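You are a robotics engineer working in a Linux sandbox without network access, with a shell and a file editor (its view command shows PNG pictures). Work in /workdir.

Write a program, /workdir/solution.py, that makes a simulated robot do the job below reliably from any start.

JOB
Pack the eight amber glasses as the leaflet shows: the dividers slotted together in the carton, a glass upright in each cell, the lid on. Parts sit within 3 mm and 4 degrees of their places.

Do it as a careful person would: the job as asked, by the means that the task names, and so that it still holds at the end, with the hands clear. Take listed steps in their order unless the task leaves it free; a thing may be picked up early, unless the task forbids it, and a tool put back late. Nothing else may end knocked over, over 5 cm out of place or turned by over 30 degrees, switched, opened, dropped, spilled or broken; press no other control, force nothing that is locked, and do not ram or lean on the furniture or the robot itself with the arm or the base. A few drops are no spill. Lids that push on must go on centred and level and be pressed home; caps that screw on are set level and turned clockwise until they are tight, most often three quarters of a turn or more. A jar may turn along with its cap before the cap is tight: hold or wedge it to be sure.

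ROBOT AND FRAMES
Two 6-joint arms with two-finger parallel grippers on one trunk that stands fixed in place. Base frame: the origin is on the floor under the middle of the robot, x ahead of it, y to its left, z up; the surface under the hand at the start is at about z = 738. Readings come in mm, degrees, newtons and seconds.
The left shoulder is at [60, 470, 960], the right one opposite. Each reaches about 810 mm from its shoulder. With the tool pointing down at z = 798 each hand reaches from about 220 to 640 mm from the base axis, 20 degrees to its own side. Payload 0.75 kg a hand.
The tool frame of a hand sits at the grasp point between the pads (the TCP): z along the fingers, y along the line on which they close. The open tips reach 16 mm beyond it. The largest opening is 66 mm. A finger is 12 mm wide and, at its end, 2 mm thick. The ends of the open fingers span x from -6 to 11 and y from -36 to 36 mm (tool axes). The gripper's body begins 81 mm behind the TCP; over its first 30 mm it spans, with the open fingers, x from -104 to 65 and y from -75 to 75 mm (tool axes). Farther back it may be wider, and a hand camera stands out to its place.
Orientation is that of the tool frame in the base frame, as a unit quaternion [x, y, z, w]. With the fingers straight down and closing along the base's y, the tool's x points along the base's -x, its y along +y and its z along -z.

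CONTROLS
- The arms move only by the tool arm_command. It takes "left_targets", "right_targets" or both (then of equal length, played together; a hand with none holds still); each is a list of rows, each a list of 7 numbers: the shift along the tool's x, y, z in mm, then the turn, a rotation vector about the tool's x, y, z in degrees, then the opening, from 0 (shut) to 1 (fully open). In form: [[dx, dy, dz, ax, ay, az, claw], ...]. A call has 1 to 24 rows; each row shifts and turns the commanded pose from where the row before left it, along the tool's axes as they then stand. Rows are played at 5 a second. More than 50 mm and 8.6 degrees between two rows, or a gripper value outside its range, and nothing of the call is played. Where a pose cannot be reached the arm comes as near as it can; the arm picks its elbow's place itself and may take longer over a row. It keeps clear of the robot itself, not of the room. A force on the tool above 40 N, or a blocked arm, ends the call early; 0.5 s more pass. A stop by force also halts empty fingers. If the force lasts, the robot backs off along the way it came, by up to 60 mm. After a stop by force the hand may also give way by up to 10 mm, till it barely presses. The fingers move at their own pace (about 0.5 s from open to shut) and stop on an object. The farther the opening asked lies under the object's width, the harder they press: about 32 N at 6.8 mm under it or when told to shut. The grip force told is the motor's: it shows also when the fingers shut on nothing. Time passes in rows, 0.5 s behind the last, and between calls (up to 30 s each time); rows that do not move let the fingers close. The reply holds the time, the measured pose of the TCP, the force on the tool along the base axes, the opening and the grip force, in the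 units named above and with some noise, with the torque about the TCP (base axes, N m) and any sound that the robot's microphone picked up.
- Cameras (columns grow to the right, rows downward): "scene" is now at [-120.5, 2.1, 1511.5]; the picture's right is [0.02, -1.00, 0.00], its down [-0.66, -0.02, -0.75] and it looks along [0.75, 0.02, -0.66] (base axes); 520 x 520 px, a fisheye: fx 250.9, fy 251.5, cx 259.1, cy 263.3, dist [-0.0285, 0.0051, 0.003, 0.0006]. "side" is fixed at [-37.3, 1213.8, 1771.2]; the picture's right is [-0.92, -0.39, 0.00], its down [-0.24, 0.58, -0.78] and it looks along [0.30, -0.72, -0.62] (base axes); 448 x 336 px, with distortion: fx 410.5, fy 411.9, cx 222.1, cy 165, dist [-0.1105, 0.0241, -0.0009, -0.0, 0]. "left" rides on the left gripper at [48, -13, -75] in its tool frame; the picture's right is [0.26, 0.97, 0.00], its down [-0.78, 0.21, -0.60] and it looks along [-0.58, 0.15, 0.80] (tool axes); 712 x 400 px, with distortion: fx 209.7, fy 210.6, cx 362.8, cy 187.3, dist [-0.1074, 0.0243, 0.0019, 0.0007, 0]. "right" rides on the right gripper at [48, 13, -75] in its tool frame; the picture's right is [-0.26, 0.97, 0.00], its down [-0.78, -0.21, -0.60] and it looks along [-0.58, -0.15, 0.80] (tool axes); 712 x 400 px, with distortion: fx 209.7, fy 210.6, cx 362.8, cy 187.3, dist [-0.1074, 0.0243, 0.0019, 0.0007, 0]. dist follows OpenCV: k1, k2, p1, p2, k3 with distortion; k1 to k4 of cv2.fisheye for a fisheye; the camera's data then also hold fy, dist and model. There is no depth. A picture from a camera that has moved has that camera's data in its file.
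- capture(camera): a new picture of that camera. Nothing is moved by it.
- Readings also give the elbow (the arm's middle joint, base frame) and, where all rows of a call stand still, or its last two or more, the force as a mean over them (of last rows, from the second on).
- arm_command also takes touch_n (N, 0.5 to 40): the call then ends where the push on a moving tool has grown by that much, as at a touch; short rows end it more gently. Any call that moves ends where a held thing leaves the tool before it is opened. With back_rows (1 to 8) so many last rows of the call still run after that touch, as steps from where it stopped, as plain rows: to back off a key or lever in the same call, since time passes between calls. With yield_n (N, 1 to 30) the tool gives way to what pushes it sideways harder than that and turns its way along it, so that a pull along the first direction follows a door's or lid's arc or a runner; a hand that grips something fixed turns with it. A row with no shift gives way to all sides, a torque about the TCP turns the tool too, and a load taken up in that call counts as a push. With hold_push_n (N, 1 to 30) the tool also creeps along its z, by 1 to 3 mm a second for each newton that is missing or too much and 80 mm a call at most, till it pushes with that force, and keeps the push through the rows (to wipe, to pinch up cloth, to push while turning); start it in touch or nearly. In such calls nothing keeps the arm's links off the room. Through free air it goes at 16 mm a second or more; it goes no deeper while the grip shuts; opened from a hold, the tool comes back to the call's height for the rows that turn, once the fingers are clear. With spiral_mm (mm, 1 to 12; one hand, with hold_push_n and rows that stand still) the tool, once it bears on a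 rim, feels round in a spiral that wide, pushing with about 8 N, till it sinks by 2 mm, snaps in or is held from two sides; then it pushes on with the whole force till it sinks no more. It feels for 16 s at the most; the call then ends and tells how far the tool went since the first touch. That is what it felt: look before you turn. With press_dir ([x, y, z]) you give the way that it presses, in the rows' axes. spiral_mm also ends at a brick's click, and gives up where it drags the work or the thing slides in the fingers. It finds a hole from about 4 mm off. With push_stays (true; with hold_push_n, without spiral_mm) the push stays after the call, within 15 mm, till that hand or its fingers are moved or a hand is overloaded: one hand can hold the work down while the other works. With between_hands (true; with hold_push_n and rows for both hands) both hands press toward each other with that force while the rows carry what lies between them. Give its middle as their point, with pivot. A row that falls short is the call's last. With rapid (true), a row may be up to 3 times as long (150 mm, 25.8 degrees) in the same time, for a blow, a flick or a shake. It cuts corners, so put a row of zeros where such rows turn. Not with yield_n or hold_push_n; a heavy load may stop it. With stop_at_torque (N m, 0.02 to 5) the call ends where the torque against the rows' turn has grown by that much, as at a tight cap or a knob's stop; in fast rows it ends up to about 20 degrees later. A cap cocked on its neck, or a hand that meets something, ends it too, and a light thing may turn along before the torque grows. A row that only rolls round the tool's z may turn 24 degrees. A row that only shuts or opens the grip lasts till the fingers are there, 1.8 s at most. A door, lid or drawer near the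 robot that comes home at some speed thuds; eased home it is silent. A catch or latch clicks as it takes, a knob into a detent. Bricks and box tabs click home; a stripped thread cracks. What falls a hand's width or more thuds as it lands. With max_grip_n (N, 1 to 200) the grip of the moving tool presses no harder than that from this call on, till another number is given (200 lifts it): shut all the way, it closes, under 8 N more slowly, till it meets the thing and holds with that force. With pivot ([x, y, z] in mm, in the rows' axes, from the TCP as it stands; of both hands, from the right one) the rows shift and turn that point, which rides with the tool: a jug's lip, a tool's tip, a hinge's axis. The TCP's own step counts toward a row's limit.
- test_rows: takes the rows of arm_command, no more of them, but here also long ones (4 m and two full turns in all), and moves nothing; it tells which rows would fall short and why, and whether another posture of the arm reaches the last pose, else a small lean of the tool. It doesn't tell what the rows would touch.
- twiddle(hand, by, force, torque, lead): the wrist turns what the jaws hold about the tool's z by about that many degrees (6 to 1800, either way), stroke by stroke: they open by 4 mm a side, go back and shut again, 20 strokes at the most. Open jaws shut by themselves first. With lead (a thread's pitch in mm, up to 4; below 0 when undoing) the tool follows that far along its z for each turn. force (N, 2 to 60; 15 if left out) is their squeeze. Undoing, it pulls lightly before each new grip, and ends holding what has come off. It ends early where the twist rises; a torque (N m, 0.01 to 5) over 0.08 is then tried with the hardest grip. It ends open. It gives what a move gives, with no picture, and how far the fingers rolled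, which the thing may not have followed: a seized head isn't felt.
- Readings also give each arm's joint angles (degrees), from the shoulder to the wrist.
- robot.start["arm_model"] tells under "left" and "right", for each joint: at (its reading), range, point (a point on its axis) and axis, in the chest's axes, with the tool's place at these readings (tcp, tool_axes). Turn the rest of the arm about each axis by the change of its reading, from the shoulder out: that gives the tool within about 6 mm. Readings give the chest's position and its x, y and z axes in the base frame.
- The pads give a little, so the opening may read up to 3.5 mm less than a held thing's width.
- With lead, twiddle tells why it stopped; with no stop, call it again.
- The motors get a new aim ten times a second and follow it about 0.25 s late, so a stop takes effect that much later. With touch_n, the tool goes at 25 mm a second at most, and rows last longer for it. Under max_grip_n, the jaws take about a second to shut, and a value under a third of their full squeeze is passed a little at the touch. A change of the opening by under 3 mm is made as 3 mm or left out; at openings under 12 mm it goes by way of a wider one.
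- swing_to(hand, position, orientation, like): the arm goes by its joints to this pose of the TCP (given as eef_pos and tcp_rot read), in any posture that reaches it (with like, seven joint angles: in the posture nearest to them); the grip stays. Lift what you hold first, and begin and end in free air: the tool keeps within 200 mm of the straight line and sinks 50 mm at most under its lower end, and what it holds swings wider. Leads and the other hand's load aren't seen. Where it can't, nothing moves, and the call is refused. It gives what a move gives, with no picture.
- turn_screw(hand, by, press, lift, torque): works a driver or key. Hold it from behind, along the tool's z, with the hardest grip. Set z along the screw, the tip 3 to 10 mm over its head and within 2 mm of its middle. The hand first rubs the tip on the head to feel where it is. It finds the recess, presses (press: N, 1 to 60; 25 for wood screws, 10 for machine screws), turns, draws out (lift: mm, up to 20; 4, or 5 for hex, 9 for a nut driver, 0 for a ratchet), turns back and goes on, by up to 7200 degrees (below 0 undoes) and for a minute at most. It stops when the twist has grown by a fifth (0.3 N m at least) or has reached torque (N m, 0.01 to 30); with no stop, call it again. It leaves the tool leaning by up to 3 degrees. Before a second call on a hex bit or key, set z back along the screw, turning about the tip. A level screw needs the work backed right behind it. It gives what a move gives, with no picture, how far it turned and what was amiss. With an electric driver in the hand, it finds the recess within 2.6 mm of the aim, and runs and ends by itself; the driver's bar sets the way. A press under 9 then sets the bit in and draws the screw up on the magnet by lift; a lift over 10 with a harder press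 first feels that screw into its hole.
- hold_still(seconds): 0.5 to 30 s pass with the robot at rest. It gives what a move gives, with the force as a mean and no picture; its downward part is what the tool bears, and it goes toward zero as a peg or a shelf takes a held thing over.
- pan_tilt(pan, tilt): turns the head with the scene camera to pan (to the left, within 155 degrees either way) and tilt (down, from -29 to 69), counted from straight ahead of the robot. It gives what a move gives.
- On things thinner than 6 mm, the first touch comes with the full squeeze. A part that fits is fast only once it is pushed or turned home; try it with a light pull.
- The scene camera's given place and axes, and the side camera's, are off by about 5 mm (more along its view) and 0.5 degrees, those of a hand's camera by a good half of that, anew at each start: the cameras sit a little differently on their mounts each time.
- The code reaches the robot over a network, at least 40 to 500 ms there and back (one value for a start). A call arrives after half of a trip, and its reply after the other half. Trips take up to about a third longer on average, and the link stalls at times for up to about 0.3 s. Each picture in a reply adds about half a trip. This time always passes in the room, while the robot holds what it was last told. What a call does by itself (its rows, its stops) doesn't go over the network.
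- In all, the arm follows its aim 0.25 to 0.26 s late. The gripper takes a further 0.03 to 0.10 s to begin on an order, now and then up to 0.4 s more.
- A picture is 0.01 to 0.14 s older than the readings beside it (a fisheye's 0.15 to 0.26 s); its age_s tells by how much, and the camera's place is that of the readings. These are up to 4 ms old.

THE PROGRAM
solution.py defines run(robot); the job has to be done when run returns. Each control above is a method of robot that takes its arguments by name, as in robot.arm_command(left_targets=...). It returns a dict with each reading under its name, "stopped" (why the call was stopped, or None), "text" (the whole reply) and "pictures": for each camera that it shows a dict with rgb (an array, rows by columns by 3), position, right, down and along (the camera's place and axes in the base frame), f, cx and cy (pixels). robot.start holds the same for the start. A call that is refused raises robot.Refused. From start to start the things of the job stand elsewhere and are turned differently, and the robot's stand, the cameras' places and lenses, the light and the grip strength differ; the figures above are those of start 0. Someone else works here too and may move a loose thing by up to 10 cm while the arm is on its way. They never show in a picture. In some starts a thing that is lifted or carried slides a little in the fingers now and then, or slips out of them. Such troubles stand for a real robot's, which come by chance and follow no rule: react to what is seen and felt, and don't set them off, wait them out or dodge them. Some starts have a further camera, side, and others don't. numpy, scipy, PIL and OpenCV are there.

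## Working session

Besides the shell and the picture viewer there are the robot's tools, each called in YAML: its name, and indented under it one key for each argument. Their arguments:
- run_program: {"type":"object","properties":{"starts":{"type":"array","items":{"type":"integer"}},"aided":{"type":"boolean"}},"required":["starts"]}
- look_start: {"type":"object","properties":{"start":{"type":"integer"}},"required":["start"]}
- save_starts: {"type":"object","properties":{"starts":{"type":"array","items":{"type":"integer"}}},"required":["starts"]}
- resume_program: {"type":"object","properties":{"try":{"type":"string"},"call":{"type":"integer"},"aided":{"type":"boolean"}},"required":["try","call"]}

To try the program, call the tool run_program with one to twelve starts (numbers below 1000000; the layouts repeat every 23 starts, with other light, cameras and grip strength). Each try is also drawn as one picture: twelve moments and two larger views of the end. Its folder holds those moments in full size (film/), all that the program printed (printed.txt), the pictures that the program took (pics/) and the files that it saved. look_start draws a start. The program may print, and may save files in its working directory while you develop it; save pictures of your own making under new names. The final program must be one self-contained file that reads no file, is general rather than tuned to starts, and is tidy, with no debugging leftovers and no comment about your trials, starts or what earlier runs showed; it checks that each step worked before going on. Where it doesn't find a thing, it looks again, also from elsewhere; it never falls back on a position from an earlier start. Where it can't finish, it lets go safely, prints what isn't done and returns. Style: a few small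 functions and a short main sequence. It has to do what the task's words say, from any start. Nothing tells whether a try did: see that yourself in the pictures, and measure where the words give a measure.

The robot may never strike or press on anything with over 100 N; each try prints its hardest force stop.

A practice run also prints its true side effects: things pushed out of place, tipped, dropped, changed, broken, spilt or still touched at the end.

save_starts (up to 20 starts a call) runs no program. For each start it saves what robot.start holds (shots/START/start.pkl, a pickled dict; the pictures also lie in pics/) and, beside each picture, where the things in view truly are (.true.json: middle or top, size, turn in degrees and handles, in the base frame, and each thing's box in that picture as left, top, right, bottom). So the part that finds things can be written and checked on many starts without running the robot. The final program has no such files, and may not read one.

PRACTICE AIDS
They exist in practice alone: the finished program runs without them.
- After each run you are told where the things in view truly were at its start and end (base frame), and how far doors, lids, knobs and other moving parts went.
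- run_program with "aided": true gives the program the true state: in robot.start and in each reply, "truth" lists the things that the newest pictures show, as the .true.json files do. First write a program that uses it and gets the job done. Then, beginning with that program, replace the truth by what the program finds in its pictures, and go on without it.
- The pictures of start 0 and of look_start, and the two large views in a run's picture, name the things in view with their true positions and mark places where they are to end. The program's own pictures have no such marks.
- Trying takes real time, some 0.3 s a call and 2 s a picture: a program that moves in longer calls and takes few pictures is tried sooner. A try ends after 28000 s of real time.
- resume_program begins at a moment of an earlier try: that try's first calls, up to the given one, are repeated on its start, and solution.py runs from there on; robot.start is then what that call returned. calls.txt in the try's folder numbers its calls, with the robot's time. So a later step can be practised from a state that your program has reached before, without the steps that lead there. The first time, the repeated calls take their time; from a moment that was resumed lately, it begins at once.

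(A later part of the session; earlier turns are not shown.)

run_program:
  starts: [0]
  aided: true

```text
start 0: the program ran to its end; ended at 927 s after 556 calls; force stops 0; side effects: none; picture: runs/014_start0/film.png
truly, at the start (base frame, mm): glassware carton middle [524.0, -47.0, 768.0], turned 43.0 degrees; long divider middle [499.0, -314.0, 772.0], turned -7.0 degrees; short divider middle [510.0, -219.0, 772.0], turned -7.0 degrees; short divider middle [507.0, -251.0, 772.0], turned -7.0 degrees; short divider middle [503.0, -282.0, 772.0], turned -7.0 degrees; amber glass middle [485.0, 138.0, 778.0], turned 116.0 degrees; amber glass middle [330.0, 23.0, 778.0], turned -141.0 degrees; amber glass middle [607.0, 210.0, 778.0], turned -29.0 degrees; amber glass middle [745.0, 312.0, 778.0], turned 116.0 degrees; amber glass middle [626.0, 137.0, 778.0], turned -178.0 degrees; amber glass middle [489.0, 318.0, 778.0], turned -159.0 degrees; amber glass middle [398.0, 318.0, 778.0], turned 17.0 degrees; amber glass middle [635.0, 302.0, 778.0], turned -64.0 degrees; carton lid middle [499.0, -464.0, 783.0], turned -178.0 degrees; letter o block middle [449.0, 618.0, 767.0], turned -93.0 degrees; letter f block middle [447.0, 538.0, 767.0], turned -94.0 degrees
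truly, at the end (base frame, mm): glassware carton middle [315.0, -55.0, 768.0], turned 91.0 degrees; long divider middle [315.0, -53.0, 768.0], turned 91.0 degrees; short divider middle [315.0, -53.0, 768.0], turned 1.0 degrees; short divider middle [314.0, 7.0, 768.0], turned 1.0 degrees; short divider middle [315.0, -114.0, 768.0], turned 1.0 degrees; amber glass middle [285.0, -146.0, 782.0], turned 131.0 degrees; amber glass middle [344.0, 36.0, 782.0], turned -140.0 degrees; amber glass middle [345.0, -24.0, 782.0], turned -44.0 degrees; amber glass middle [285.0, -84.0, 782.0], turned 116.0 degrees; amber glass middle [347.0, -85.0, 782.0], turned -179.0 degrees; amber glass middle [285.0, -25.0, 782.0], turned 172.0 degrees; amber glass middle [421.0, 380.0, 778.0], turned 18.0 degrees; amber glass middle [347.0, -145.0, 782.0], turned -63.0 degrees; carton lid middle [499.0, -464.0, 783.0], turned -178.0 degrees; arrow block middle [446.0, 458.0, 767.0], turned -87.0 degrees; letter u block middle [556.0, 456.0, 767.0], turned -96.0 degrees
Trying again: a part is not where it should be.
^^^^^^^^^^^^^^^^
  File "/workdir/core.py", line 1217, in see_through
    if step(bench, *arguments):
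       ~~~~^^^^^^^^^^^^^^^^^^^
  File "/workdir/core.py", line 1202, in fill
    move_part(bench, first(carries))
    ~~~~~~~~~^^^^^^^^^^^^^^^^^^^^^^^
  File "/workdir/core.py", line 1123, in move_part
    take(bench, carry)
    ~~~~^^^^^^^^^^^^^^
  File "/workdir/core.py", line 1026, in take
    bench.look([arm], thing)
    ~~~~~~~~~~^^^^^^^^^^^^^^
  File "/workdir/core.py", line 831, in look
    raise Trouble("a part is not where it should be")
core.Trouble: a part is not where it should be
```

```bash
cd /workdir; grep -E "CARRY|END|TROUBLE|TEXT|shifted|gone|locate" runs/014_start0/log.txt | cut -c1-200; tail -32 runs/014_start0/log.txt | grep '^\[' | cut -c1-200
```

```text
[6|1] locate carton [1.81, 1.47, .9, .88] [516.9 -61.5 740 0 0 42]
[6|1] locate lid [1.9, .96] [498.1 -483 736.6 0 0 0]
[6|1] locate block [1.41, 1.14, 1.05, .95] [507.2 -284.2 737.6 0 0 -6]
[6|1] locate glass [2.02, 2.04, 2.02, 1.99] [332 12.9 736.5 0 0 0]
[6|1] locate glass [2.03, 2.01, 1.99, 2.05] [492.5 127.5 736.3 0 0 0]
[6|1] locate glass [2.03, 1.99, 2.0, 2.02] [404.6 311 736.1 0 0 0]
[6|1] locate glass [2.02, 1.99, 2.0, 1.43] [607.2 196.3 735.9 0 0 0]
[6|1] locate glass [2.0, 1.99, 1.87, 1.42] [500.2 311 735.9 0 0 0]
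[6|1] locate glass [1.99, 1.86, 1.46, 1.35] [630.1 123.7 735.7 0 0 0]
[6|1] locate glass [1.86, 1.46, 1.64, 1.77] [637.8 288.1 735.7 0 0 0]
[6|1] locate glass [1.45, 1.87, 1.22, 1.35] [756.2 299.5 735.7 0 0 0]
[17|6] == CARRY glass left cost .8 slant 0 [330.9 19.2] [340 160.]
[33|11] END [.9 .7 0 0 0 -.2] TRUE [.8 2.9 -.1] 0
[34|12] == CARRY carton right cost .9 slant 0 [522.3 -53.7] [315 -60.]
[53|17] END [.9 -2 5.4 -.6 -.1 -.1] TRUE [4 -3 .1] 0
[55|19] == CARRY long right cost 1.3 slant 0 [497 -320.] [315.6 -59.8]
[89|31] END [-.3 -.1 -.8 -.6 .2 .2] TRUE [0 2 -.5] 1
[90|32] == CARRY short right cost 2.4 slant 10 [508 -224.6] [315.9 -58.3]
[120|44] END [.8 .2 -1 -.5 .3 0] TRUE [0 1 -.5] 0
[121|45] == CARRY short right cost 2.4 slant 10 [503.4 -255.7] [316.5 2.8]
[162|59] END [-.6 -3.2 .5 -3.5 -.1 .7] TRUE [-2 0 -.5] 0
[163|60] == CARRY short left cost 2.5 slant 15 [315.5 -.7] [316.2 2.6]
[213|76] shifted short .63 .9 [-3.4 3 1.8 6 -.7 0]
[213|76] END [-3.2 5.8 1.4 4.6 -.1 .2] TRUE [0 1 -.5] 0
[214|77] == CARRY short right cost 2.4 slant 10 [311.8 8.3] [315 2.5]
[249|89] END [-.7 1 .7 -.4 .1 .1] TRUE [.1 1 -.5] 0
[250|90] == CARRY short right cost 1.7 slant 10 [499.6 -286.3] [314.5 -116.5]
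[291|108] END [1.3 .9 0 0 0 .6] TRUE [-1 1 -.5] 0
[292|109] == CARRY glass left cost 2.5 slant 36 [640.6 299.7] [343.6 -146]
[323|119] END [-1.7 2.1 -.6 0 0 .3] TRUE [-1.5 2.5 -.6] 0
[324|120] == CARRY glass right cost 2.0 slant 0 [342 -143.2] [343.7 -145.3]
[355|130] END [-.1 -1.4 -.1 0 0 -.1] TRUE [.4 -.5 -.6] 0
[356|131] == CARRY glass left cost 2.0 slant 28 [627.3 134.2] [343.7 -85.8]
[388|141] END [.7 -1.1 -.3 0 0 .2] TRUE [1.5 -.6 -.6] 0
[389|142] == CARRY glass left cost 1.7 slant 20 [607.6 207.5] [343 -25.7]
[419|152] END [-.4 .4 -.3 0 0 .1] TRUE [.4 .6 -.7] 0
[420|153] == CARRY glass left cost 1.4 slant 0 [340.2 163.7] [342.3 33.7]
[451|163] END [-.4 .4 -.1 0 0 0] TRUE [.6 .5 -.6] 0
[452|164] == CARRY glass left cost 2.3 slant 28 [485.7 136.6] [283.4 -146.2]
[485|174] END [-1.6 -.2 -.1 0 0 -.4] TRUE [-1.6 0 -.6] 0
[486|175] == CARRY glass left cost 3.1 slant 36 [747.5 309.7] [283.1 -85.7]
[516|185] END [-.2 .9 -.3 0 0 -.2] TRUE [-.5 1.5 -.6] 0
[517|186] == CARRY glass left cost 1.5 slant 0 [492.4 318.4] [282.7 -25.4]
[550|196] END [-.4 -.1 .1 0 0 .1] TRUE [.2 .7 -.6] 0
[551|197] == CARRY glass left cost 1.4 slant 0 [399.4 318.3] [282.4 34.2]
[556|199] TROUBLE a part is not where it should be
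[542|194] offset [-.1 1.6 4.7 .1 -.4 -.3]
[545|194] down [.1 -.1 -.7 -.1 -.2 .1]
[550|196]  see 195 c58 l70 glass .44 [-.9 .5 0 0 0 0]
[550|196]  see 196 c48 l76 s85 s57 s79 g66 g73 glass .69 [.4 -.4 .1 0 0 0] g73 g54
[550|196] END [-.4 -.1 .1 0 0 .1] TRUE [.2 .7 -.6] 0
[551|197] == CARRY glass left cost 1.4 slant 0 [399.4 318.3] [282.4 34.2]
[554|198]  see 198 c71 glass .77 [-.6 -1.4 0 0 0 0]
[556|199]  see 199 c86 l0 glass .00 [0 0 0 0 0 0.]
[556|199] TROUBLE a part is not where it should be
[556|199] Traceback (most recent call last):
```

```bash
cd /workdir && wc -l src/*.py && cat src/a_geometry.py src/b_shapes.py src/c_belief.py
```

```text
   90 src/a_geometry.py
  160 src/b_shapes.py
   74 src/c_belief.py
  222 src/d_view.py
  192 src/e_arm.py
  145 src/f_bench.py
  117 src/g_plan.py
  121 src/h_handle.py
  102 src/i_job.py
 1223 total
"""Packs eight glasses as the leaflet shows: long divider, short dividers, two rows of glasses, lid.

The edges of the known parts are matched in every picture. One Kalman filter keeps the places of
the parts together with the errors of the arms and cameras, so each look also calibrates the robot.
Lengths are in mm, angles in radians, poses are 4 x 4 matrices.
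"""
import itertools
from collections import namedtuple

import cv2
import numpy as np
from scipy.linalg import block_diag, eigh
from scipy.ndimage import gaussian_filter1d
from scipy.spatial import ConvexHull
from scipy.spatial.transform import Rotation

# ---------------------------------------------------------------- geometry

DEG = np.pi / 180
DOWN = np.diag([-1.0, 1.0, -1.0])
norm = np.linalg.norm


def rot(vector):
    return cv2.Rodrigues(np.array(vector, float))[0]


def rot_y(angle):
    return rot([0, angle, 0])


def rot_z(angle):
    return rot([0, 0, angle])


def rotvec(R):
    return Rotation.from_matrix(R).as_rotvec()


def pose(place=(0, 0, 0), R=None):
    T = np.eye(4)
    T[:3, 3] = place
    if R is not None:
        T[:3, :3] = R
    return T


def flat(x, y, yaw=0.0, z=0.0):
    return pose([x, y, z], rot_z(yaw))


def inv(T):
    return pose(-T[:3, 3] @ T[:3, :3], T[:3, :3].T)


def apply(T, points):
    return np.asarray(points) @ T[:3, :3].T + T[:3, 3]


def twist(six):
    return pose(six[:3], rot(six[3:]))


def untwist(T):
    return np.r_[T[:3, 3], rotvec(T[:3, :3])]


def raised(T, height):
    return pose([0, 0, height]) @ T


def wrap(angle, period=2 * np.pi):
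    return (angle + period / 2) % period - period / 2


def bearing(vector):
    return np.arctan2(vector[1], vector[0])


def lean(T):
    return np.arccos(np.clip(T[2, 2], -1, 1))


def grid(xs, ys, z=0.0):
    return np.array(list(itertools.product(xs, ys, [z])), float)


def spread(shift, degrees):
    """Standard deviations of a pose along and about its own axes."""
    return np.r_[np.ones(3) * shift, np.ones(3) * degrees * DEG]
# ---------------------------------------------------------------- shapes

BACK, TOP, WALL, AMBER, ROBOT = range(5)        # what a line of sight can end on
FLOOR, RIM, LEDGE = 4.5, 59.8, 26.7             # heights in the carton
GLASS_HEIGHT, GLASS_FOOT, GLASS_RIM = 80.3, 18.3, 21.5
DIVIDER_HEIGHT, PITCH = 52.0, 60.0
LID_HEIGHT, HANDLE_TOP = 63.5, 88.8


def corners(a, b, z, x=0, y=0):
    return [(x + a, y + b, z), (x - a, y + b, z), (x - a, y - b, z), (x + a, y - b, z)]


def box(a, b, low, high, x=0, y=0):
    return corners(a, b, low, x, y) + corners(a, b, high, x, y)


def loop(points):
    return list(zip(points, points[1:] + points[:1]))


def box_lines(a, b, low, high):
    under, over = corners(a, b, low), corners(a, b, high)
    return loop(under) + loop(over) + list(zip(under, over))


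def plate(profile, half):
    return [(x, y, z) for y in (half, -half) for x, z in profile]


def plate_lines(profile, half):
    points, n = plate(profile, half), len(profile)
    return loop(points[:n]) + loop(points[n:]) + list(zip(points[:n], points[n:]))


def circle(radius, z, angles):
    return np.c_[radius * np.cos(angles), radius * np.sin(angles), np.full(len(angles), z)]


def along(lines, step):
    """Points and directions at even steps along line segments."""
    points, directions = [np.zeros((0, 3))], [np.zeros((0, 3))]
    for a, b in np.array(lines, float):
        n = max(1, round(norm(b - a) / step))
        points.append(a + np.outer((np.arange(n) + 0.5) / n, b - a))
        directions.append(np.tile((b - a) / norm(b - a), (n, 1)))
    return np.vstack(points), np.vstack(directions)


class Shape:
    """A union of convex solids, and the edges of it that show in a picture."""

    def __init__(self, solids, lines=(), tones=None, step=3.0):
        self.solids = [np.array(solid, float) for solid in solids]
        self.planes = [np.unique(ConvexHull(s).equations.round(4), axis=0) for s in self.solids]
        self.tones = tones or [WALL] * len(solids)
        self.lines, self.step = np.reshape(lines, (-1, 2, 3)), step
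        self.points, self.directions = along(lines, step)
        self.vertices = np.vstack(self.solids)
        self.middle = (self.vertices.min(0) + self.vertices.max(0)) / 2
        self.radius = norm(self.vertices - self.middle, axis=1).max()

    def edges(self, eye):
        return self.points, self.directions

    def samples(self, outward):
        """A few edge points of the shape, grown or shrunk by so much."""
        points = self.points[np.linspace(0, len(self.points) - 1, 64).astype(int)]
        return self.middle + (points - self.middle) * np.maximum(0, 1 + 2 * outward / np.ptp(self.vertices, axis=0))

    def distance(self, points):
        return np.min([(points @ p[:, :3].T + p[:, 3]).max(-1) for p in self.planes], axis=0)

    def cast(self, eye, rays):
        """For each solid: how far along each ray it is met, the normal there, and its tone."""
        for planes, tone in zip(self.planes, self.tones):
            rate = rays @ planes[:, :3].T + 1e-9
            t = -(planes[:, :3] @ eye + planes[:, 3] + 0.15) / rate
            enter = np.where(rate < 0, t, -np.inf)
            first, last = enter.max(1), np.where(rate > 0, t, np.inf).min(1)
            yield np.where((first < last) & (first > 0), first, np.inf), planes[enter.argmax(1), :3], tone


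class Tumbler(Shape):
    """A glass: its outline depends on where it is seen from."""

    def __init__(self):
        angles = np.arange(12) * 30 * DEG
        rings = circle(GLASS_FOOT, 0, angles), circle(GLASS_RIM, GLASS_HEIGHT, angles)
        super().__init__([np.vstack(rings)], list(zip(*rings)), [AMBER], step=2.0)

    def edges(self, eye):
        angles = np.arange(60) * 6 * DEG
        radius = GLASS_FOOT + (GLASS_RIM - GLASS_FOOT) * eye[2] / GLASS_HEIGHT
        half = np.arccos(min(1.0, radius / (norm(eye[:2]) + 1e-6)))
        near = np.abs(wrap(angles - bearing(eye))) < half
        ring = np.where(near[:, None], circle(GLASS_FOOT, 0, angles), circle(GLASS_RIM, GLASS_HEIGHT, angles))
        sides = bearing(eye) + np.array([-half, half] if half else [])
        points, directions = along(list(zip(circle(GLASS_FOOT, 0, sides),
                                            circle(GLASS_RIM, GLASS_HEIGHT, sides))), self.step)
        return np.vstack([ring, points]), np.vstack([circle(1, 0, angles + 90 * DEG), directions])


def carton_shape():
    inner, neck, band, bevel = (119.3, 59.1), (122.6, 62.2), (127.5, 67.3), 57.4
    solids = [box(*band, 0, FLOOR)]
    for rings in ([(inner, 0), (inner, RIM), (neck, bevel), (neck, 0)],
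                  [(inner, 0), (inner, LEDGE), (band, LEDGE), (band, 0)]):
        sides = zip(*[loop(corners(*size, z)) for size, z in rings])
        solids += [np.reshape(side, (-1, 3)) for side in sides]
    return Shape(solids, box_lines(*band, 0, LEDGE) + box_lines(*neck, LEDGE, bevel)
                 + loop(corners(*inner, RIM)) + loop(corners(*inner, FLOOR)))


def divider_shape(half, slots, open_up):
    def level(depth):
        return DIVIDER_HEIGHT - depth if open_up else depth

    mouth, bevel, root, corner, back = (level(depth) for depth in (0, 3.5, 26.5, 49, DIVIDER_HEIGHT))
    tabs, left = [], [(-half, root), (-half, mouth)]
    for x in slots:
        tabs.append(left + [(x - 5.5, mouth), (x - 2.6, bevel), (x - 2.6, root)])
        left = [(x + 2.6, root), (x + 2.6, bevel), (x + 5.5, mouth)]
    tabs.append(left + [(half, mouth), (half, root)])
    spine = [(half, corner), (half - 3, back), (3 - half, back), (-half, corner)]
    solids = tabs + [spine + [(-half, root), (half, root)]]
    return Shape([plate(s, 2.05) for s in solids], plate_lines(sum(tabs, []) + spine, 2.05), step=2.0)


def lid_shape():
    bar = box(32, 8.6, HANDLE_TOP - 8, HANDLE_TOP)
    legs = [plate([(32 * s, HANDLE_TOP), (28 * s, HANDLE_TOP - 8), (38 * s, LID_HEIGHT), (47 * s, LID_HEIGHT)], 8.6)
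            for s in (1, -1)]
    return Shape([box(127.5, 67.2, 0, LID_HEIGHT), bar, *legs],
                 box_lines(127.5, 67.2, 0, LID_HEIGHT) + loop(corners(28, 8.6, HANDLE_TOP))[::2],
                 [WALL, BACK, BACK, BACK])


def finger_shape(side):
    tip = [(8.2, 0.5, 16.2), (-1.3, 0.3, 15.9), (8.3, 2.1, 16.2), (-1.3, 2, 15.9)]
    knee = [(19.8, 5.4, -39), (19.6, 23.2, -36.6), (-19, 23.2, -36.6), (-24.6, 6.7, -50.3)]
    heel = [(x, y, z) for x, z in ((27, -46), (26, -56), (-25, -58)) for y in (7, 26)]
    solids = [tip + knee, knee + heel, box(20, 11, -85, -58, 0, 19)]
    lines = np.array([(tip[0], tip[1]), (tip[1], knee[3]), (tip[2], knee[1])])
    return Shape([np.array(s) * [1, side, 1] for s in solids], lines * [1, side, 1], [ROBOT] * 3, step=1.0)


def group_shape(*members):
    return Shape([apply(T, solid) for shape, T in members for solid in shape.solids],
                 np.vstack([apply(T, shape.lines) for shape, T in members]))


def robot_shape(*solids):
    return Shape(solids, tones=[ROBOT] * len(solids))


CARTON, LID, GLASS = carton_shape(), lid_shape(), Tumbler()
LONG, SHORT = divider_shape(117.15, (-PITCH, 0, PITCH), True), divider_shape(57.3, (0,), False)
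BLOCK = Shape([box(40, 64, 0, 22)], box_lines(40, 64, 0, 22))
RACKED = [(shape, flat(0, y, z=8)) for shape, y in ((LONG, -48), (SHORT, -16), (SHORT, 16), (SHORT, 48))]
# ---------------------------------------------------------------- what is known


class Belief:
    """Mean and covariance of the small corrections to all frames."""

    def __init__(self):
        self.x, self.P, self.frames = np.zeros(0), np.zeros((0, 0)), []

    def add(self, frame, sigma):
        self.frames.append(frame)
        self.x = np.r_[self.x, np.zeros(len(sigma))]
        self.P = block_diag(self.P, np.diag(np.square(sigma)))
        return np.arange(len(self.x) - len(sigma), len(self.x))

    def relation(self, a, b):
        """The pose of frame b in frame a, and its derivative by the corrections, in b's axes."""
        seen = b.seen_from(a)
        back, slope = inv(seen), np.zeros((6, len(self.x)))
        for frame in set(a.chain()) ^ set(b.chain()):
            for i in frame.index:
                self.x[i] += 1e-3
                slope[:, i] = untwist(back @ b.seen_from(a)) / 1e-3
                self.x[i] -= 1e-3
        return seen, slope

    def fuse(self, a, b, measured, information):
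        """Takes in a measurement of the pose of b in a."""
        before = self.x.copy()
        for _ in range(2):
            seen, G = self.relation(a, b)
            gain = self.P @ G.T @ np.linalg.solve(np.eye(6) + information @ G @ self.P @ G.T, information)
            self.x = before + gain @ (untwist(inv(seen) @ measured) + G @ (self.x - before))
        self.P = self.P - gain @ G @ self.P
        self.P = (self.P + self.P.T) / 2


class Frame:
    """A part, link or camera: a pose on its parent, known to within a spread."""

    def __init__(self, belief, parent, anchor, sigma=(), shape=None):
        self.belief, self.parent, self.anchor, self.shape = belief, parent, anchor, shape
        self.index, self.lost = belief.add(self, sigma), False

    def local(self):
        return self.anchor @ twist(self.belief.x[self.index]) if len(self.index) else self.anchor

    def pose(self):
        return self.parent.pose() @ self.local() if self.parent else self.local()

    def seen_from(self, other):
        return inv(other.pose()) @ self.pose()

    def chain(self):
        return [self] + (self.parent.chain() if self.parent else [])

    def known(self):
        return not any(frame.lost for frame in self.chain())

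    def contents(self):
        return [frame for frame in self.belief.frames if frame.parent is self and not frame.lost]

    def loosen(self, sigma, keep=1.0):
        """Allows for a move of this size that nobody saw."""
        i, belief = self.index, self.belief
        belief.x[i] *= keep
        belief.P[i] *= keep
        belief.P[:, i] *= keep
        belief.P[i, i] += np.square(sigma)

    def attach(self, parent, sigma, anchor=None):
        self.anchor = self.seen_from(parent) if anchor is None else anchor
        self.parent, self.lost = parent, False
        self.loosen(sigma, keep=0.0)
```

```bash
cd /workdir && cat src/d_view.py src/e_arm.py
```

```text
# ---------------------------------------------------------------- pictures

TABLE_HEIGHT = 740.0
TABLE_X, TABLE_Y = (225, 800), (-740, 560)      # the part of the table that is searched


def warmth(rgb):
    """High on card and amber glass, about zero on the table."""
    return (rgb[..., 0] - rgb[..., 2]) / (rgb.sum(-1) + 20)


def ramp(value, low, high):
    return np.clip((value - low) / (high - low), 0, 1)


def agreement(tone, other, colour, other_colour):
    """How well the colours beside an edge suit the surfaces that should be there."""
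    tone, other = tone[:, None], other[:, None]
    warm = (tone != BACK) & (tone != ROBOT)
    warmer = ramp(warmth(colour) - warmth(other_colour), 0.0, 0.05)
    brighter = colour.sum(-1) > other_colour.sum(-1)
    fit = np.where(warm, ramp(warmth(colour), 0.03, np.where(tone == AMBER, 0.08, 0.12)), 1.0)
    fit *= np.where(warm & (other == BACK), warmer * (1 - 0.6 * ramp(warmth(other_colour), 0.1, 0.2)), 1.0)
    fit *= np.where((tone == TOP) & (other == WALL) & ~brighter, 0.35, 1.0)
    return fit * ~((tone == ROBOT) & brighter)


def climb(A, offsets, weights, share, start, widths, tries):
    """The most likely pose, in units of its spread, given the edges found beside each model point."""
    Z = start + np.random.default_rng(0).normal(size=(tries, 6)) * (np.arange(tries) > 0)[:, None]
    outer = (A[:, :, None] * A[:, None, :]).reshape(-1, 36)
    for width in widths:
        for _ in range(3):
            miss = offsets - ((Z - start) @ A.T)[..., None]
            hit = weights * np.exp(-0.5 * (miss / width) ** 2)
            miss = np.take_along_axis(miss, hit.argmax(2)[..., None], 2)[..., 0]
            hit = hit.max(2)
            W = share * hit / (hit + 0.15) / width ** 2
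            H = (W @ outer).reshape(-1, 6, 6) + np.eye(6)
            Z = Z + np.linalg.solve(H, ((W * miss) @ A - Z)[..., None])[..., 0]
        best = np.argsort(0.5 * (Z ** 2).sum(1) - hit @ share)[:max(1, len(Z) // 3)]
        Z = Z[best]
    return Z[0], hit[best[0]], H[best[0]] - np.eye(6)


def camera_pose(picture):
    axes = np.array([picture["right"], picture["down"], picture["along"]]).T
    return pose(picture["position"], rot(rotvec(axes)))


class Camera(Frame):
    """A camera on its mount. Its colours are balanced so that the table is grey."""

    def __init__(self, belief, parent, picture, sigma):
        mount = inv(parent.pose()) @ camera_pose(picture) if parent else camera_pose(picture)
        super().__init__(belief, parent, mount, sigma)
        self.gains = np.ones(3)
        view = View(picture, self)
        table = apply(inv(self.pose()), grid(range(*TABLE_X, 10), range(*TABLE_Y, 10), TABLE_HEIGHT))
        colours = view.image.reshape(-1, 3)[view.lookup(table[view.covers(table)])]
        colours = colours[colours.sum(1) > 0.6 * np.percentile(view.image.sum(2), 85)]
        if len(colours) > 30:
            grey = colours[np.argsort(warmth(colours))[len(colours) // 6:len(colours) // 2]].mean(0)
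            self.gains = grey.mean() / grey


class View:
    """One picture, and the matching of known shapes in it."""

    def __init__(self, picture, camera):
        self.lens, self.camera, self.belief = picture, camera, camera.belief
        self.image = (picture["rgb"] * camera.gains).astype(np.float32)

    def project(self, points):
        lens, k = self.lens, self.lens["dist"]
        depth = np.maximum(points[..., 2], 1e-3)
        x, y = points[..., 0] / depth, points[..., 1] / depth
        r2 = x * x + y * y + 1e-12
        if lens["model"] == "fisheye":
            angle = np.arctan(np.sqrt(r2))
            scale = angle * np.polyval([*k[::-1], 1], angle ** 2) / np.sqrt(r2)
            u, v = x * scale, y * scale
        else:
            scale = np.polyval([k[4], k[1], k[0], 1], r2)
            u = x * scale + 2 * k[2] * x * y + k[3] * (r2 + 2 * x * x)
            v = y * scale + 2 * k[3] * x * y + k[2] * (r2 + 2 * y * y)
        return np.stack([lens["f"] * u + lens["cx"], lens["fy"] * v + lens["cy"]], -1)

    def covers(self, points):
        pixels = self.project(points)
        return (points[..., 2] > norm(points[..., :2], axis=-1) / 2.0) & np.all(
            (pixels > 4) & (pixels < np.array(self.image.shape[1::-1]) - 5), axis=-1)

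    def lookup(self, points):
        """The number of the pixel that shows each point, or 0."""
        return (self.project(points).clip(0, 1e4).round() @ [1, self.image.shape[1]] * self.covers(points)).astype(int)

    def colours(self, pixels):
        return cv2.remap(self.image, pixels.astype(np.float32), None, cv2.INTER_LINEAR,
                         borderMode=cv2.BORDER_REPLICATE)

    def scene(self):
        return {frame: frame.seen_from(self.camera) for frame in self.belief.frames if frame.shape and frame.known()}

    def cast(self, scene, rays):
        """How far along each ray the first known surface lies, and its tone."""
        up = self.camera.pose()[2, :3]
        depth, tones = np.full(len(rays), np.inf), np.full(len(rays), BACK)
        units = rays / norm(rays, axis=1)[:, None]
        for frame, T in scene.items():
            middle = apply(T, frame.shape.middle)
            near = np.flatnonzero(middle @ middle - (units @ middle) ** 2 < frame.shape.radius ** 2)
            for t, normals, tone in frame.shape.cast(inv(T)[:3, 3], rays[near] @ T[:3, :3]) if len(near) else ():
                first = t < depth[near]
                depth[near[first]] = t[first]
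                tones[near[first]] = np.where((tone == WALL) & (normals[first] @ (up @ T[:3, :3]) > 0.5), TOP, tone)
        return depth, tones

    def outline(self, scene, thing, spacing):
        """Visible edge points: pixel, normal, its derivative by the pose, length, tones on both sides."""
        T = scene[thing]
        local, directions = thing.shape.edges(inv(T)[:3, 3])
        points = apply(T, local)
        pixels = self.project(points)
        slope = np.stack([self.project(points + 0.1 * axis) - pixels for axis in np.eye(3)], 2) / 0.1
        tangents = np.einsum("nij,nj->ni", slope, directions @ T[:3, :3].T)
        lengths = norm(tangents, axis=1) + 1e-9
        normals = tangents[:, ::-1] * [1, -1] / lengths[:, None]
        lengths = lengths * thing.shape.step * self.covers(points)
        keep = np.diff(np.cumsum(lengths) // spacing, prepend=0) > 0
        local, points, pixels, slope, normals = (a[keep] for a in (local, points, pixels, slope, normals))
        aside = np.einsum("nij,nj->ni", np.linalg.pinv(slope), normals)
        depth, tones = self.cast(scene, np.vstack([points + aside * px for px in (0, -1.2, 1.2, -5, 5)]))
        tones = tones.reshape(5, -1)
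        seen = depth[:len(points)] > 1
        if ROBOT not in thing.shape.tones:
            seen &= np.all(tones != ROBOT, axis=0)
        push = np.einsum("ni,nij->nj", normals, slope) @ T[:3, :3]
        return [a[seen] for a in (pixels, normals, np.c_[push, np.cross(local, push)],
                                  np.maximum(lengths[keep], spacing), tones[1], tones[2])]

    def crossings(self, pixels, normals, before, after, reach):
        """The clearest edges within reach along each normal: their offsets and weights."""
        steps = np.arange(-reach - 4, reach + 4.1, 0.5)
        line = pixels[:, None] + steps[:, None] * normals[:, None]
        colours = np.mean([self.colours(line + i * normals[:, None, ::-1] * [-1, 1]) for i in range(-2, 3)], 0)
        change = 2 * norm(gaussian_filter1d(colours, 1.4, axis=1, order=1), axis=2)
        low, high = np.roll(colours, 3, 1), np.roll(colours, -3, 1)
        left, right = np.roll(change, 1, 1), np.roll(change, -1, 1)
        weights = ((change > left) & (change >= right) & (np.abs(steps) <= reach)) * change ** 2 / (change ** 2 + 30)
        weights *= agreement(before, after, low, high) * agreement(after, before, high, low)
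        offsets = steps + 0.25 * (left - right) / np.minimum(left + right - 2 * change, -1e-6)
        best = np.argsort(-weights, 1)[:, :3 + reach // 8]
        return np.take_along_axis(offsets, best, 1), np.take_along_axis(weights, best, 1)

    def match(self, thing, slack=0.0):
        """Fits a thing's edges. Gives the share of them that was found, its pose and the information."""
        expected, G = self.belief.relation(self.camera, thing)
        L = np.linalg.cholesky(G @ self.belief.P @ G.T + np.diag(spread(0.15, 0.05) ** 2 + slack ** 2))
        scene, z = self.scene(), np.zeros(6)
        for stage, spacing in enumerate((5, 3, 3)):
            scene[thing] = expected @ twist(L @ z)
            pixels, normals, J, lengths, before, after = self.outline(scene, thing, spacing)
            if len(pixels) < 6:
                return 0.0, expected, np.zeros((6, 6))
            doubt = np.percentile(norm(J @ L, axis=1), 80)
            reach = int(np.clip(doubt * (3, 0.6, 0)[stage] + 4, 4, 60))
            widths = np.geomspace(max(1.3, reach / 5), max(0.9, reach / 20), 4 - stage)
            share = lengths / 3 * np.where(before == after, 0.3, 1.0)
            offsets, weights = self.crossings(pixels, normals, before, after, reach)
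            z, hit, H = climb(J @ L, offsets, weights, share, z, widths, 1 if stage == 2 else 2 * reach)
        shift = J[:, :3] / norm(J[:, :3], axis=1)[:, None]
        mean, ballast = hit @ share / share.sum(), 0.04 * share.sum() * np.eye(3)
        support = eigh((shift.T * share * hit) @ shift + mean * ballast, (shift.T * share) @ shift + ballast)[0][0]
        H = H + 1e-3 * np.eye(6)
        measured = expected @ twist(L @ (z + np.linalg.solve(H + 0.5 * np.eye(6), z)))
        noise = L @ np.linalg.inv(H) @ L.T * (1 + share.sum() / 60) + np.diag(spread(0.1, 0.03) ** 2)
        self.trace = pixels, hit  #DEV
        return support, measured, np.linalg.inv(noise)

    def find(self, thing, slack=None):
        """Updates the belief from a thing's edges, if they are there. It may have shifted by about slack."""
        support, *fit = self.match(thing)
        if slack is not None and support < 0.65:
            wider, *other = self.match(thing, slack)
            if wider > max(support + 0.15, 0.4):
                log("shifted", name(thing), round(support, 2), round(wider, 2), six(inv(thing.seen_from(self.camera)) @ other[0]))  #DEV
                thing.loosen(slack)
                support, fit = wider, other
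        if support > 0.28:
            self.belief.fuse(self.camera, thing, *fit)
        self.support = support  #DEV
        return support > 0.28

    def bare(self, points):
        """The share of these points of the base frame at which plain table shows."""
        points = apply(inv(self.camera.pose()), points)
        points = points[self.covers(points) & (self.cast(self.scene(), points)[1] != ROBOT)]
        colours = self.image.reshape(-1, 3)[self.lookup(points)]
        colours = colours[colours.sum(1) > 0.5 * np.percentile(self.image.sum(2), 85)]
        return np.sum(warmth(colours) < 0.05) / (len(colours) + 10)

    def guesses(self, shape, rests):
        """Poses of a shape that cover warm pixels which no known thing explains, the best first."""
        warm = ramp(warmth(cv2.GaussianBlur(self.image, (0, 0), 0.7)), 0.04, 0.16)
        fresh = warm.copy()
        for frame, T in self.scene().items():
            points = apply(T, frame.shape.points)
            if ROBOT not in frame.shape.tones and self.covers(points).any():
                pixels = self.project(points[self.covers(points)]).round().astype(np.int32)
                cv2.fillConvexPoly(fresh, cv2.convexHull(pixels), 0)
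        warm, fresh, eye = warm.ravel(), fresh.ravel(), inv(self.camera.pose())
        warm[0] = fresh[0] = 0
        step, found = 2 + shape.radius / 25, []
        shifts = grid(np.arange(*TABLE_X, step), np.arange(*TABLE_Y, step))
        for rest in rests:
            inner, outer = (apply(rest, shape.samples(outward)) for outward in (-3, 8))
            near = shifts[fresh[self.lookup(apply(eye, shifts[:, None] + inner[::13]))].mean(1) > 0.3][:, None]
            inner, outer = (self.lookup(apply(eye, near + points)) for points in (inner, outer))
            scores = (warm[inner] + 0.5 * fresh[inner] - 0.7 * warm[outer]).mean(1)
            found += [(scores[i], pose(near[i, 0]) @ rest) for i in np.argsort(-scores)[:1000 // len(rests)]]
        return sorted(found, key=lambda guess: -guess[0])
# ---------------------------------------------------------------- arms

UPPER_ARM, FOREARM, HAND = np.array([59.55, 0, 300.0]), 300.0, 199.8
FULL_OPENING, CARRYING_HEIGHT = 66.0, 185.0
PAD = np.array([3.4, 0, 15.0])                               # the middle of the fingertips, in the tool's axes
LOWEST = np.array([-100, -80, 28, -150, 16, -165]) * DEG     # the joints' working range
HIGHEST = np.array([100, 66, 168, 150, 118, 165]) * DEG


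class Trouble(Exception):
    """A step did not go as planned."""


def forward(q):
    """Poses of the upper arm, the forearm and the tool, from the shoulder."""
    upper = rot_z(q[0]) @ rot_y(q[1])
    fore = upper @ rot_y(q[2])
    tool = fore @ rot_z(q[3]) @ rot_y(q[4]) @ rot_z(q[5])
    elbow = upper @ UPPER_ARM
    return pose(R=upper), pose(elbow, fore), pose(elbow + FOREARM * fore[:, 2] + HAND * tool[:, 2], tool)


def backward(T):
    """Joint angles for a tool pose; the elbow comes out straight where it is too far."""
    wrist = T[:3, 3] - HAND * T[:3, 2]
    upper, crook = norm(UPPER_ARM), np.arctan2(UPPER_ARM[0], UPPER_ARM[2])
    bend = np.arccos(np.clip((wrist @ wrist - upper ** 2 - FOREARM ** 2) / (2 * upper * FOREARM), -1, 1))
    shoulder = (np.arctan2(norm(wrist[:2]), wrist[2]) - crook
                - np.arctan2(FOREARM * np.sin(bend), upper + FOREARM * np.cos(bend)))
    M = (rot_z(bearing(wrist)) @ rot_y(shoulder + bend + crook)).T @ T[:3, :3]
    return np.array([bearing(wrist), shoulder, bend + crook,
                     bearing(M[:, 2]), lean(M), np.arctan2(M[2, 1], -M[2, 0])])


def grasp(point, degrees):
    """The tool with its fingertips at a point, slanted from straight down toward +x."""
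    return pose(point, rot_y(-degrees * DEG) @ DOWN) @ pose(-PAD)


class Joints(Frame):
    """The tool on its shoulder. Its corrections are the joints' offsets and their sag."""

    def __init__(self, belief, shoulder):
        super().__init__(belief, shoulder, None, np.array([0.8, 1.2, 1.2, 2.5, 2.5, 2.5, 0.5, 0.5, 0.5]) * DEG)
        self.read = np.zeros(6)

    def error(self, q):
        x = self.belief.x[self.index]
        upper, fore, hand = np.sin([q[1] + 0.2, q[1] + q[2], q[1] + q[2] + q[4] * np.cos(q[3])])
        return x[:6] + [0, x[6] * (upper + 0.6 * fore), x[7] * fore, 0, x[8] * hand, 0]

    def local(self):
        return forward(self.read + self.error(self.read))[2]


class Friction:
    """How far each joint's command has to lead it: a bias, and a dead band on the side it moves to."""

    def __init__(self):
        self.terms = np.array([[0, -0.3, -0.2, 0, 0, 0], [0.15, 0.85, 0.4, 0.15, 0.2, 0.2]]).T * DEG
        self.P = np.array([np.diag([0.3, s]) ** 2 for s in (0.04, 0.15, 0.1, 0.04, 0.05, 0.05)]) * DEG ** 2
        self.way = np.zeros(6)

    def lead(self, step):
        self.way = np.where(np.abs(step) > 0.03 * DEG, np.sign(step), self.way)
        self.P[:, 0, 0] += 0.02 * DEG * np.abs(step).max()
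        return self.terms[:, 0] + self.terms[:, 1] * self.way

    def learn(self, shortfall):
        self.P += np.diag([0.08, 0.01]) ** 2 * DEG ** 2
        h = np.c_[np.ones(6), self.way]
        Ph = np.einsum("nij,nj->ni", self.P, h)
        gain = Ph / ((Ph * h).sum(1) + (0.1 * DEG) ** 2)[:, None]
        self.terms += gain * shortfall[:, None]
        self.P -= gain[:, :, None] * Ph[:, None, :]


class Arm:
    """One arm with its gripper and camera. Goals are true tool poses in the base frame."""

    def __init__(self, robot, belief, side):
        self.robot, self.side, self.sign = robot, side, 1 if side == "right" else -1
        self.shoulder = np.add(robot.start["chest position"], robot.start["arm_model"][side]["point"][1])
        self.base = Frame(belief, None, pose(self.shoulder), spread(1.0, 0.2))
        self.joints = Joints(belief, self.base)
        flange = Frame(belief, self.joints, pose(), spread(1.5, 0.4))
        self.tool = Frame(belief, flange, pose(), spread(0.4, 0.1), robot_shape(
            box(22, 75, -105, -81), box(25, 25, -215, -105), box(45, 36, -150, -104, -60),
            box(13, 12, -100, -77, 53, 13 * self.sign)))
        self.links = [Frame(belief, self.base, pose(), shape=robot_shape(solid))
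                      for solid in (box(55, 35, 0, 325, 30), box(28, 35, -25, 325))]
        self.fingers = [Frame(belief, self.tool, pose(), shape=finger_shape(s)) for s in (1, -1)]
        self.friction, self.opening = Friction(), FULL_OPENING
        self.note(robot.start)
        self.command, self.in_step = self.reading, False
        self.camera = Camera(belief, self.tool, robot.start["pictures"][side], spread([2.2, 2.2, 4], 0.3))

    def note(self, reply):
        """Takes in the readings, refining the rounded joint angles by the tool's pose."""
        self.reply, self.width = reply, reply[self.side + "_width"]
        self.reading = pose(reply[self.side + "_eef_pos"],
                            Rotation.from_quat(reply[self.side + "_tcp_rot"]).as_matrix())
        q = np.delete(reply[self.side + "_joint angles"], 2) * DEG * [self.sign, 1, 1, self.sign, 1, self.sign]
        tool = forward(q)[2]
        turn = rot(rotvec(self.reading[:3, :3] @ tool[:3, :3].T) / 2)
        self.joints.read = backward(pose(self.reading[:3, 3] - self.shoulder, turn @ tool[:3, :3]))
        for link, T in zip(self.links, forward(q)):
            link.anchor = T
        for finger, s in zip(self.fingers, (1, -1)):
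            finger.anchor = pose([0, s * self.width / 2, 0])

    def angles(self, goal):
        q = backward(inv(self.base.pose()) @ goal @ inv(self.tool.parent.local() @ self.tool.local()))
        return q - self.joints.error(q - self.joints.error(q))

    def margin(self, goal):
        """The angle by which the joints stay within their working range at a goal."""
        q = backward(pose(-self.shoulder) @ goal)
        return np.minimum(q - LOWEST, HIGHEST - q).min()

    def clearance(self, goal, opening, obstacles):
        """The gap between the gripper at a goal and the nearest of some points."""
        points = apply(inv(goal), obstacles)
        points = np.vstack([points[norm(points - [0, 0, -70], axis=1) < 130], [0, 0, 100]])
        return min(self.tool.shape.distance(points).min() - 3,
                   *(finger.shape.distance(points - [0, s * opening / 2, 0]).min()
                     for finger, s in zip(self.fingers, (1, -1))))

    def between(self, a, b, step):
        """Poses on a straight line. The turn about the upright goes the way that the wrist allows."""
        ends = []
        for T in (a, b):
            R, out = T[:3, :3] @ DOWN, bearing(T[:3, 3] - self.shoulder)
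            yaw = out + wrap(np.arctan2(R[1, 0] - R[0, 1], R[0, 0] + R[1, 1]) - out)
            ends.append(np.r_[T[:3, 3], yaw, rotvec(rot_z(-yaw) @ R)])
        change = ends[1] - ends[0]
        n = int(max(norm(change[:3]), 6 / DEG * (abs(change[3]) + norm(change[4:]))) / step) + 1
        return [pose(v[:3], rot_z(v[3]) @ rot(v[4:]) @ DOWN) for v in np.linspace(*ends, n + 1)[1:]]

    def play(self, commands, **options):
        rows = []
        for command in commands:
            for T in self.between(self.command, command, 48):
                step = untwist(inv(self.command) @ T)
                rows.append(np.r_[step[:3], step[3:] / DEG, self.opening / FULL_OPENING].tolist())
                self.command = T
        for first in range(0, len(rows), 24):
            self.note(self.robot.arm_command(**{self.side + "_targets": rows[first:first + 24]}, **options))
            if self.reply["stopped"] or "out of reach" in self.reply["text"]:
                self.command, self.friction, self.in_step = self.reading, Friction(), False
                raise Trouble(f"the {self.side} arm was stopped: {self.reply['stopped'] or 'out of reach'}")

    def move(self, *goals, step=35.0, free=True):
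        """Goes through the goals in straight lines; free means that it ends touching nothing."""
        start = self.tool.pose()
        path = [T for a, b in zip((start,) + goals, goals) for T in self.between(a, b, step)]
        commands, last = [], self.joints.read
        for T in path:
            aim = self.angles(T)
            commands.append(pose(self.shoulder) @ forward(aim + self.friction.lead(aim - last))[2])
            last = aim
        gone = untwist(inv(start) @ goals[-1])
        keep = np.exp(-norm(gone[:3]) / 400 - norm(gone[3:]))
        self.tool.loosen(spread(0.5, 0.12) * np.sqrt(1 - keep ** 2), keep)
        self.play(commands + commands[-1:])
        if free:
            self.friction.learn(aim - self.joints.read)

    def settle(self, goal, point=(0, 0, 0), within=0.6):
        """Corrects until a point that rides with the tool is over its place."""
        for _ in range(6):
            miss = apply(self.tool.pose(), point) - apply(goal, point)
            if norm(miss * [1, 1, 0.4]) < within:
                break
            self.move(goal, step=10)

    def grip(self, opening, **options):
        self.opening = opening
        self.play([self.command] * 2, **options)

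    def holds(self, width):
        return abs(self.width - width) < 1 + 0.15 * width

    def restate(self, goal):
        """Names a nearby goal outright, so that the commanded pose is known again after a stop."""
        self.note(self.robot.swing_to(hand=self.side, position=goal[:3, 3].tolist(),
                                      orientation=Rotation.from_matrix(goal[:3, :3]).as_quat().tolist(),
                                      like=list(self.reply[self.side + "_joint angles"])))
        self.command, self.friction, self.in_step = goal, Friction(), True

    def look(self):
        return View(self.robot.capture(camera=self.side)["pictures"][self.side], self.camera)
```

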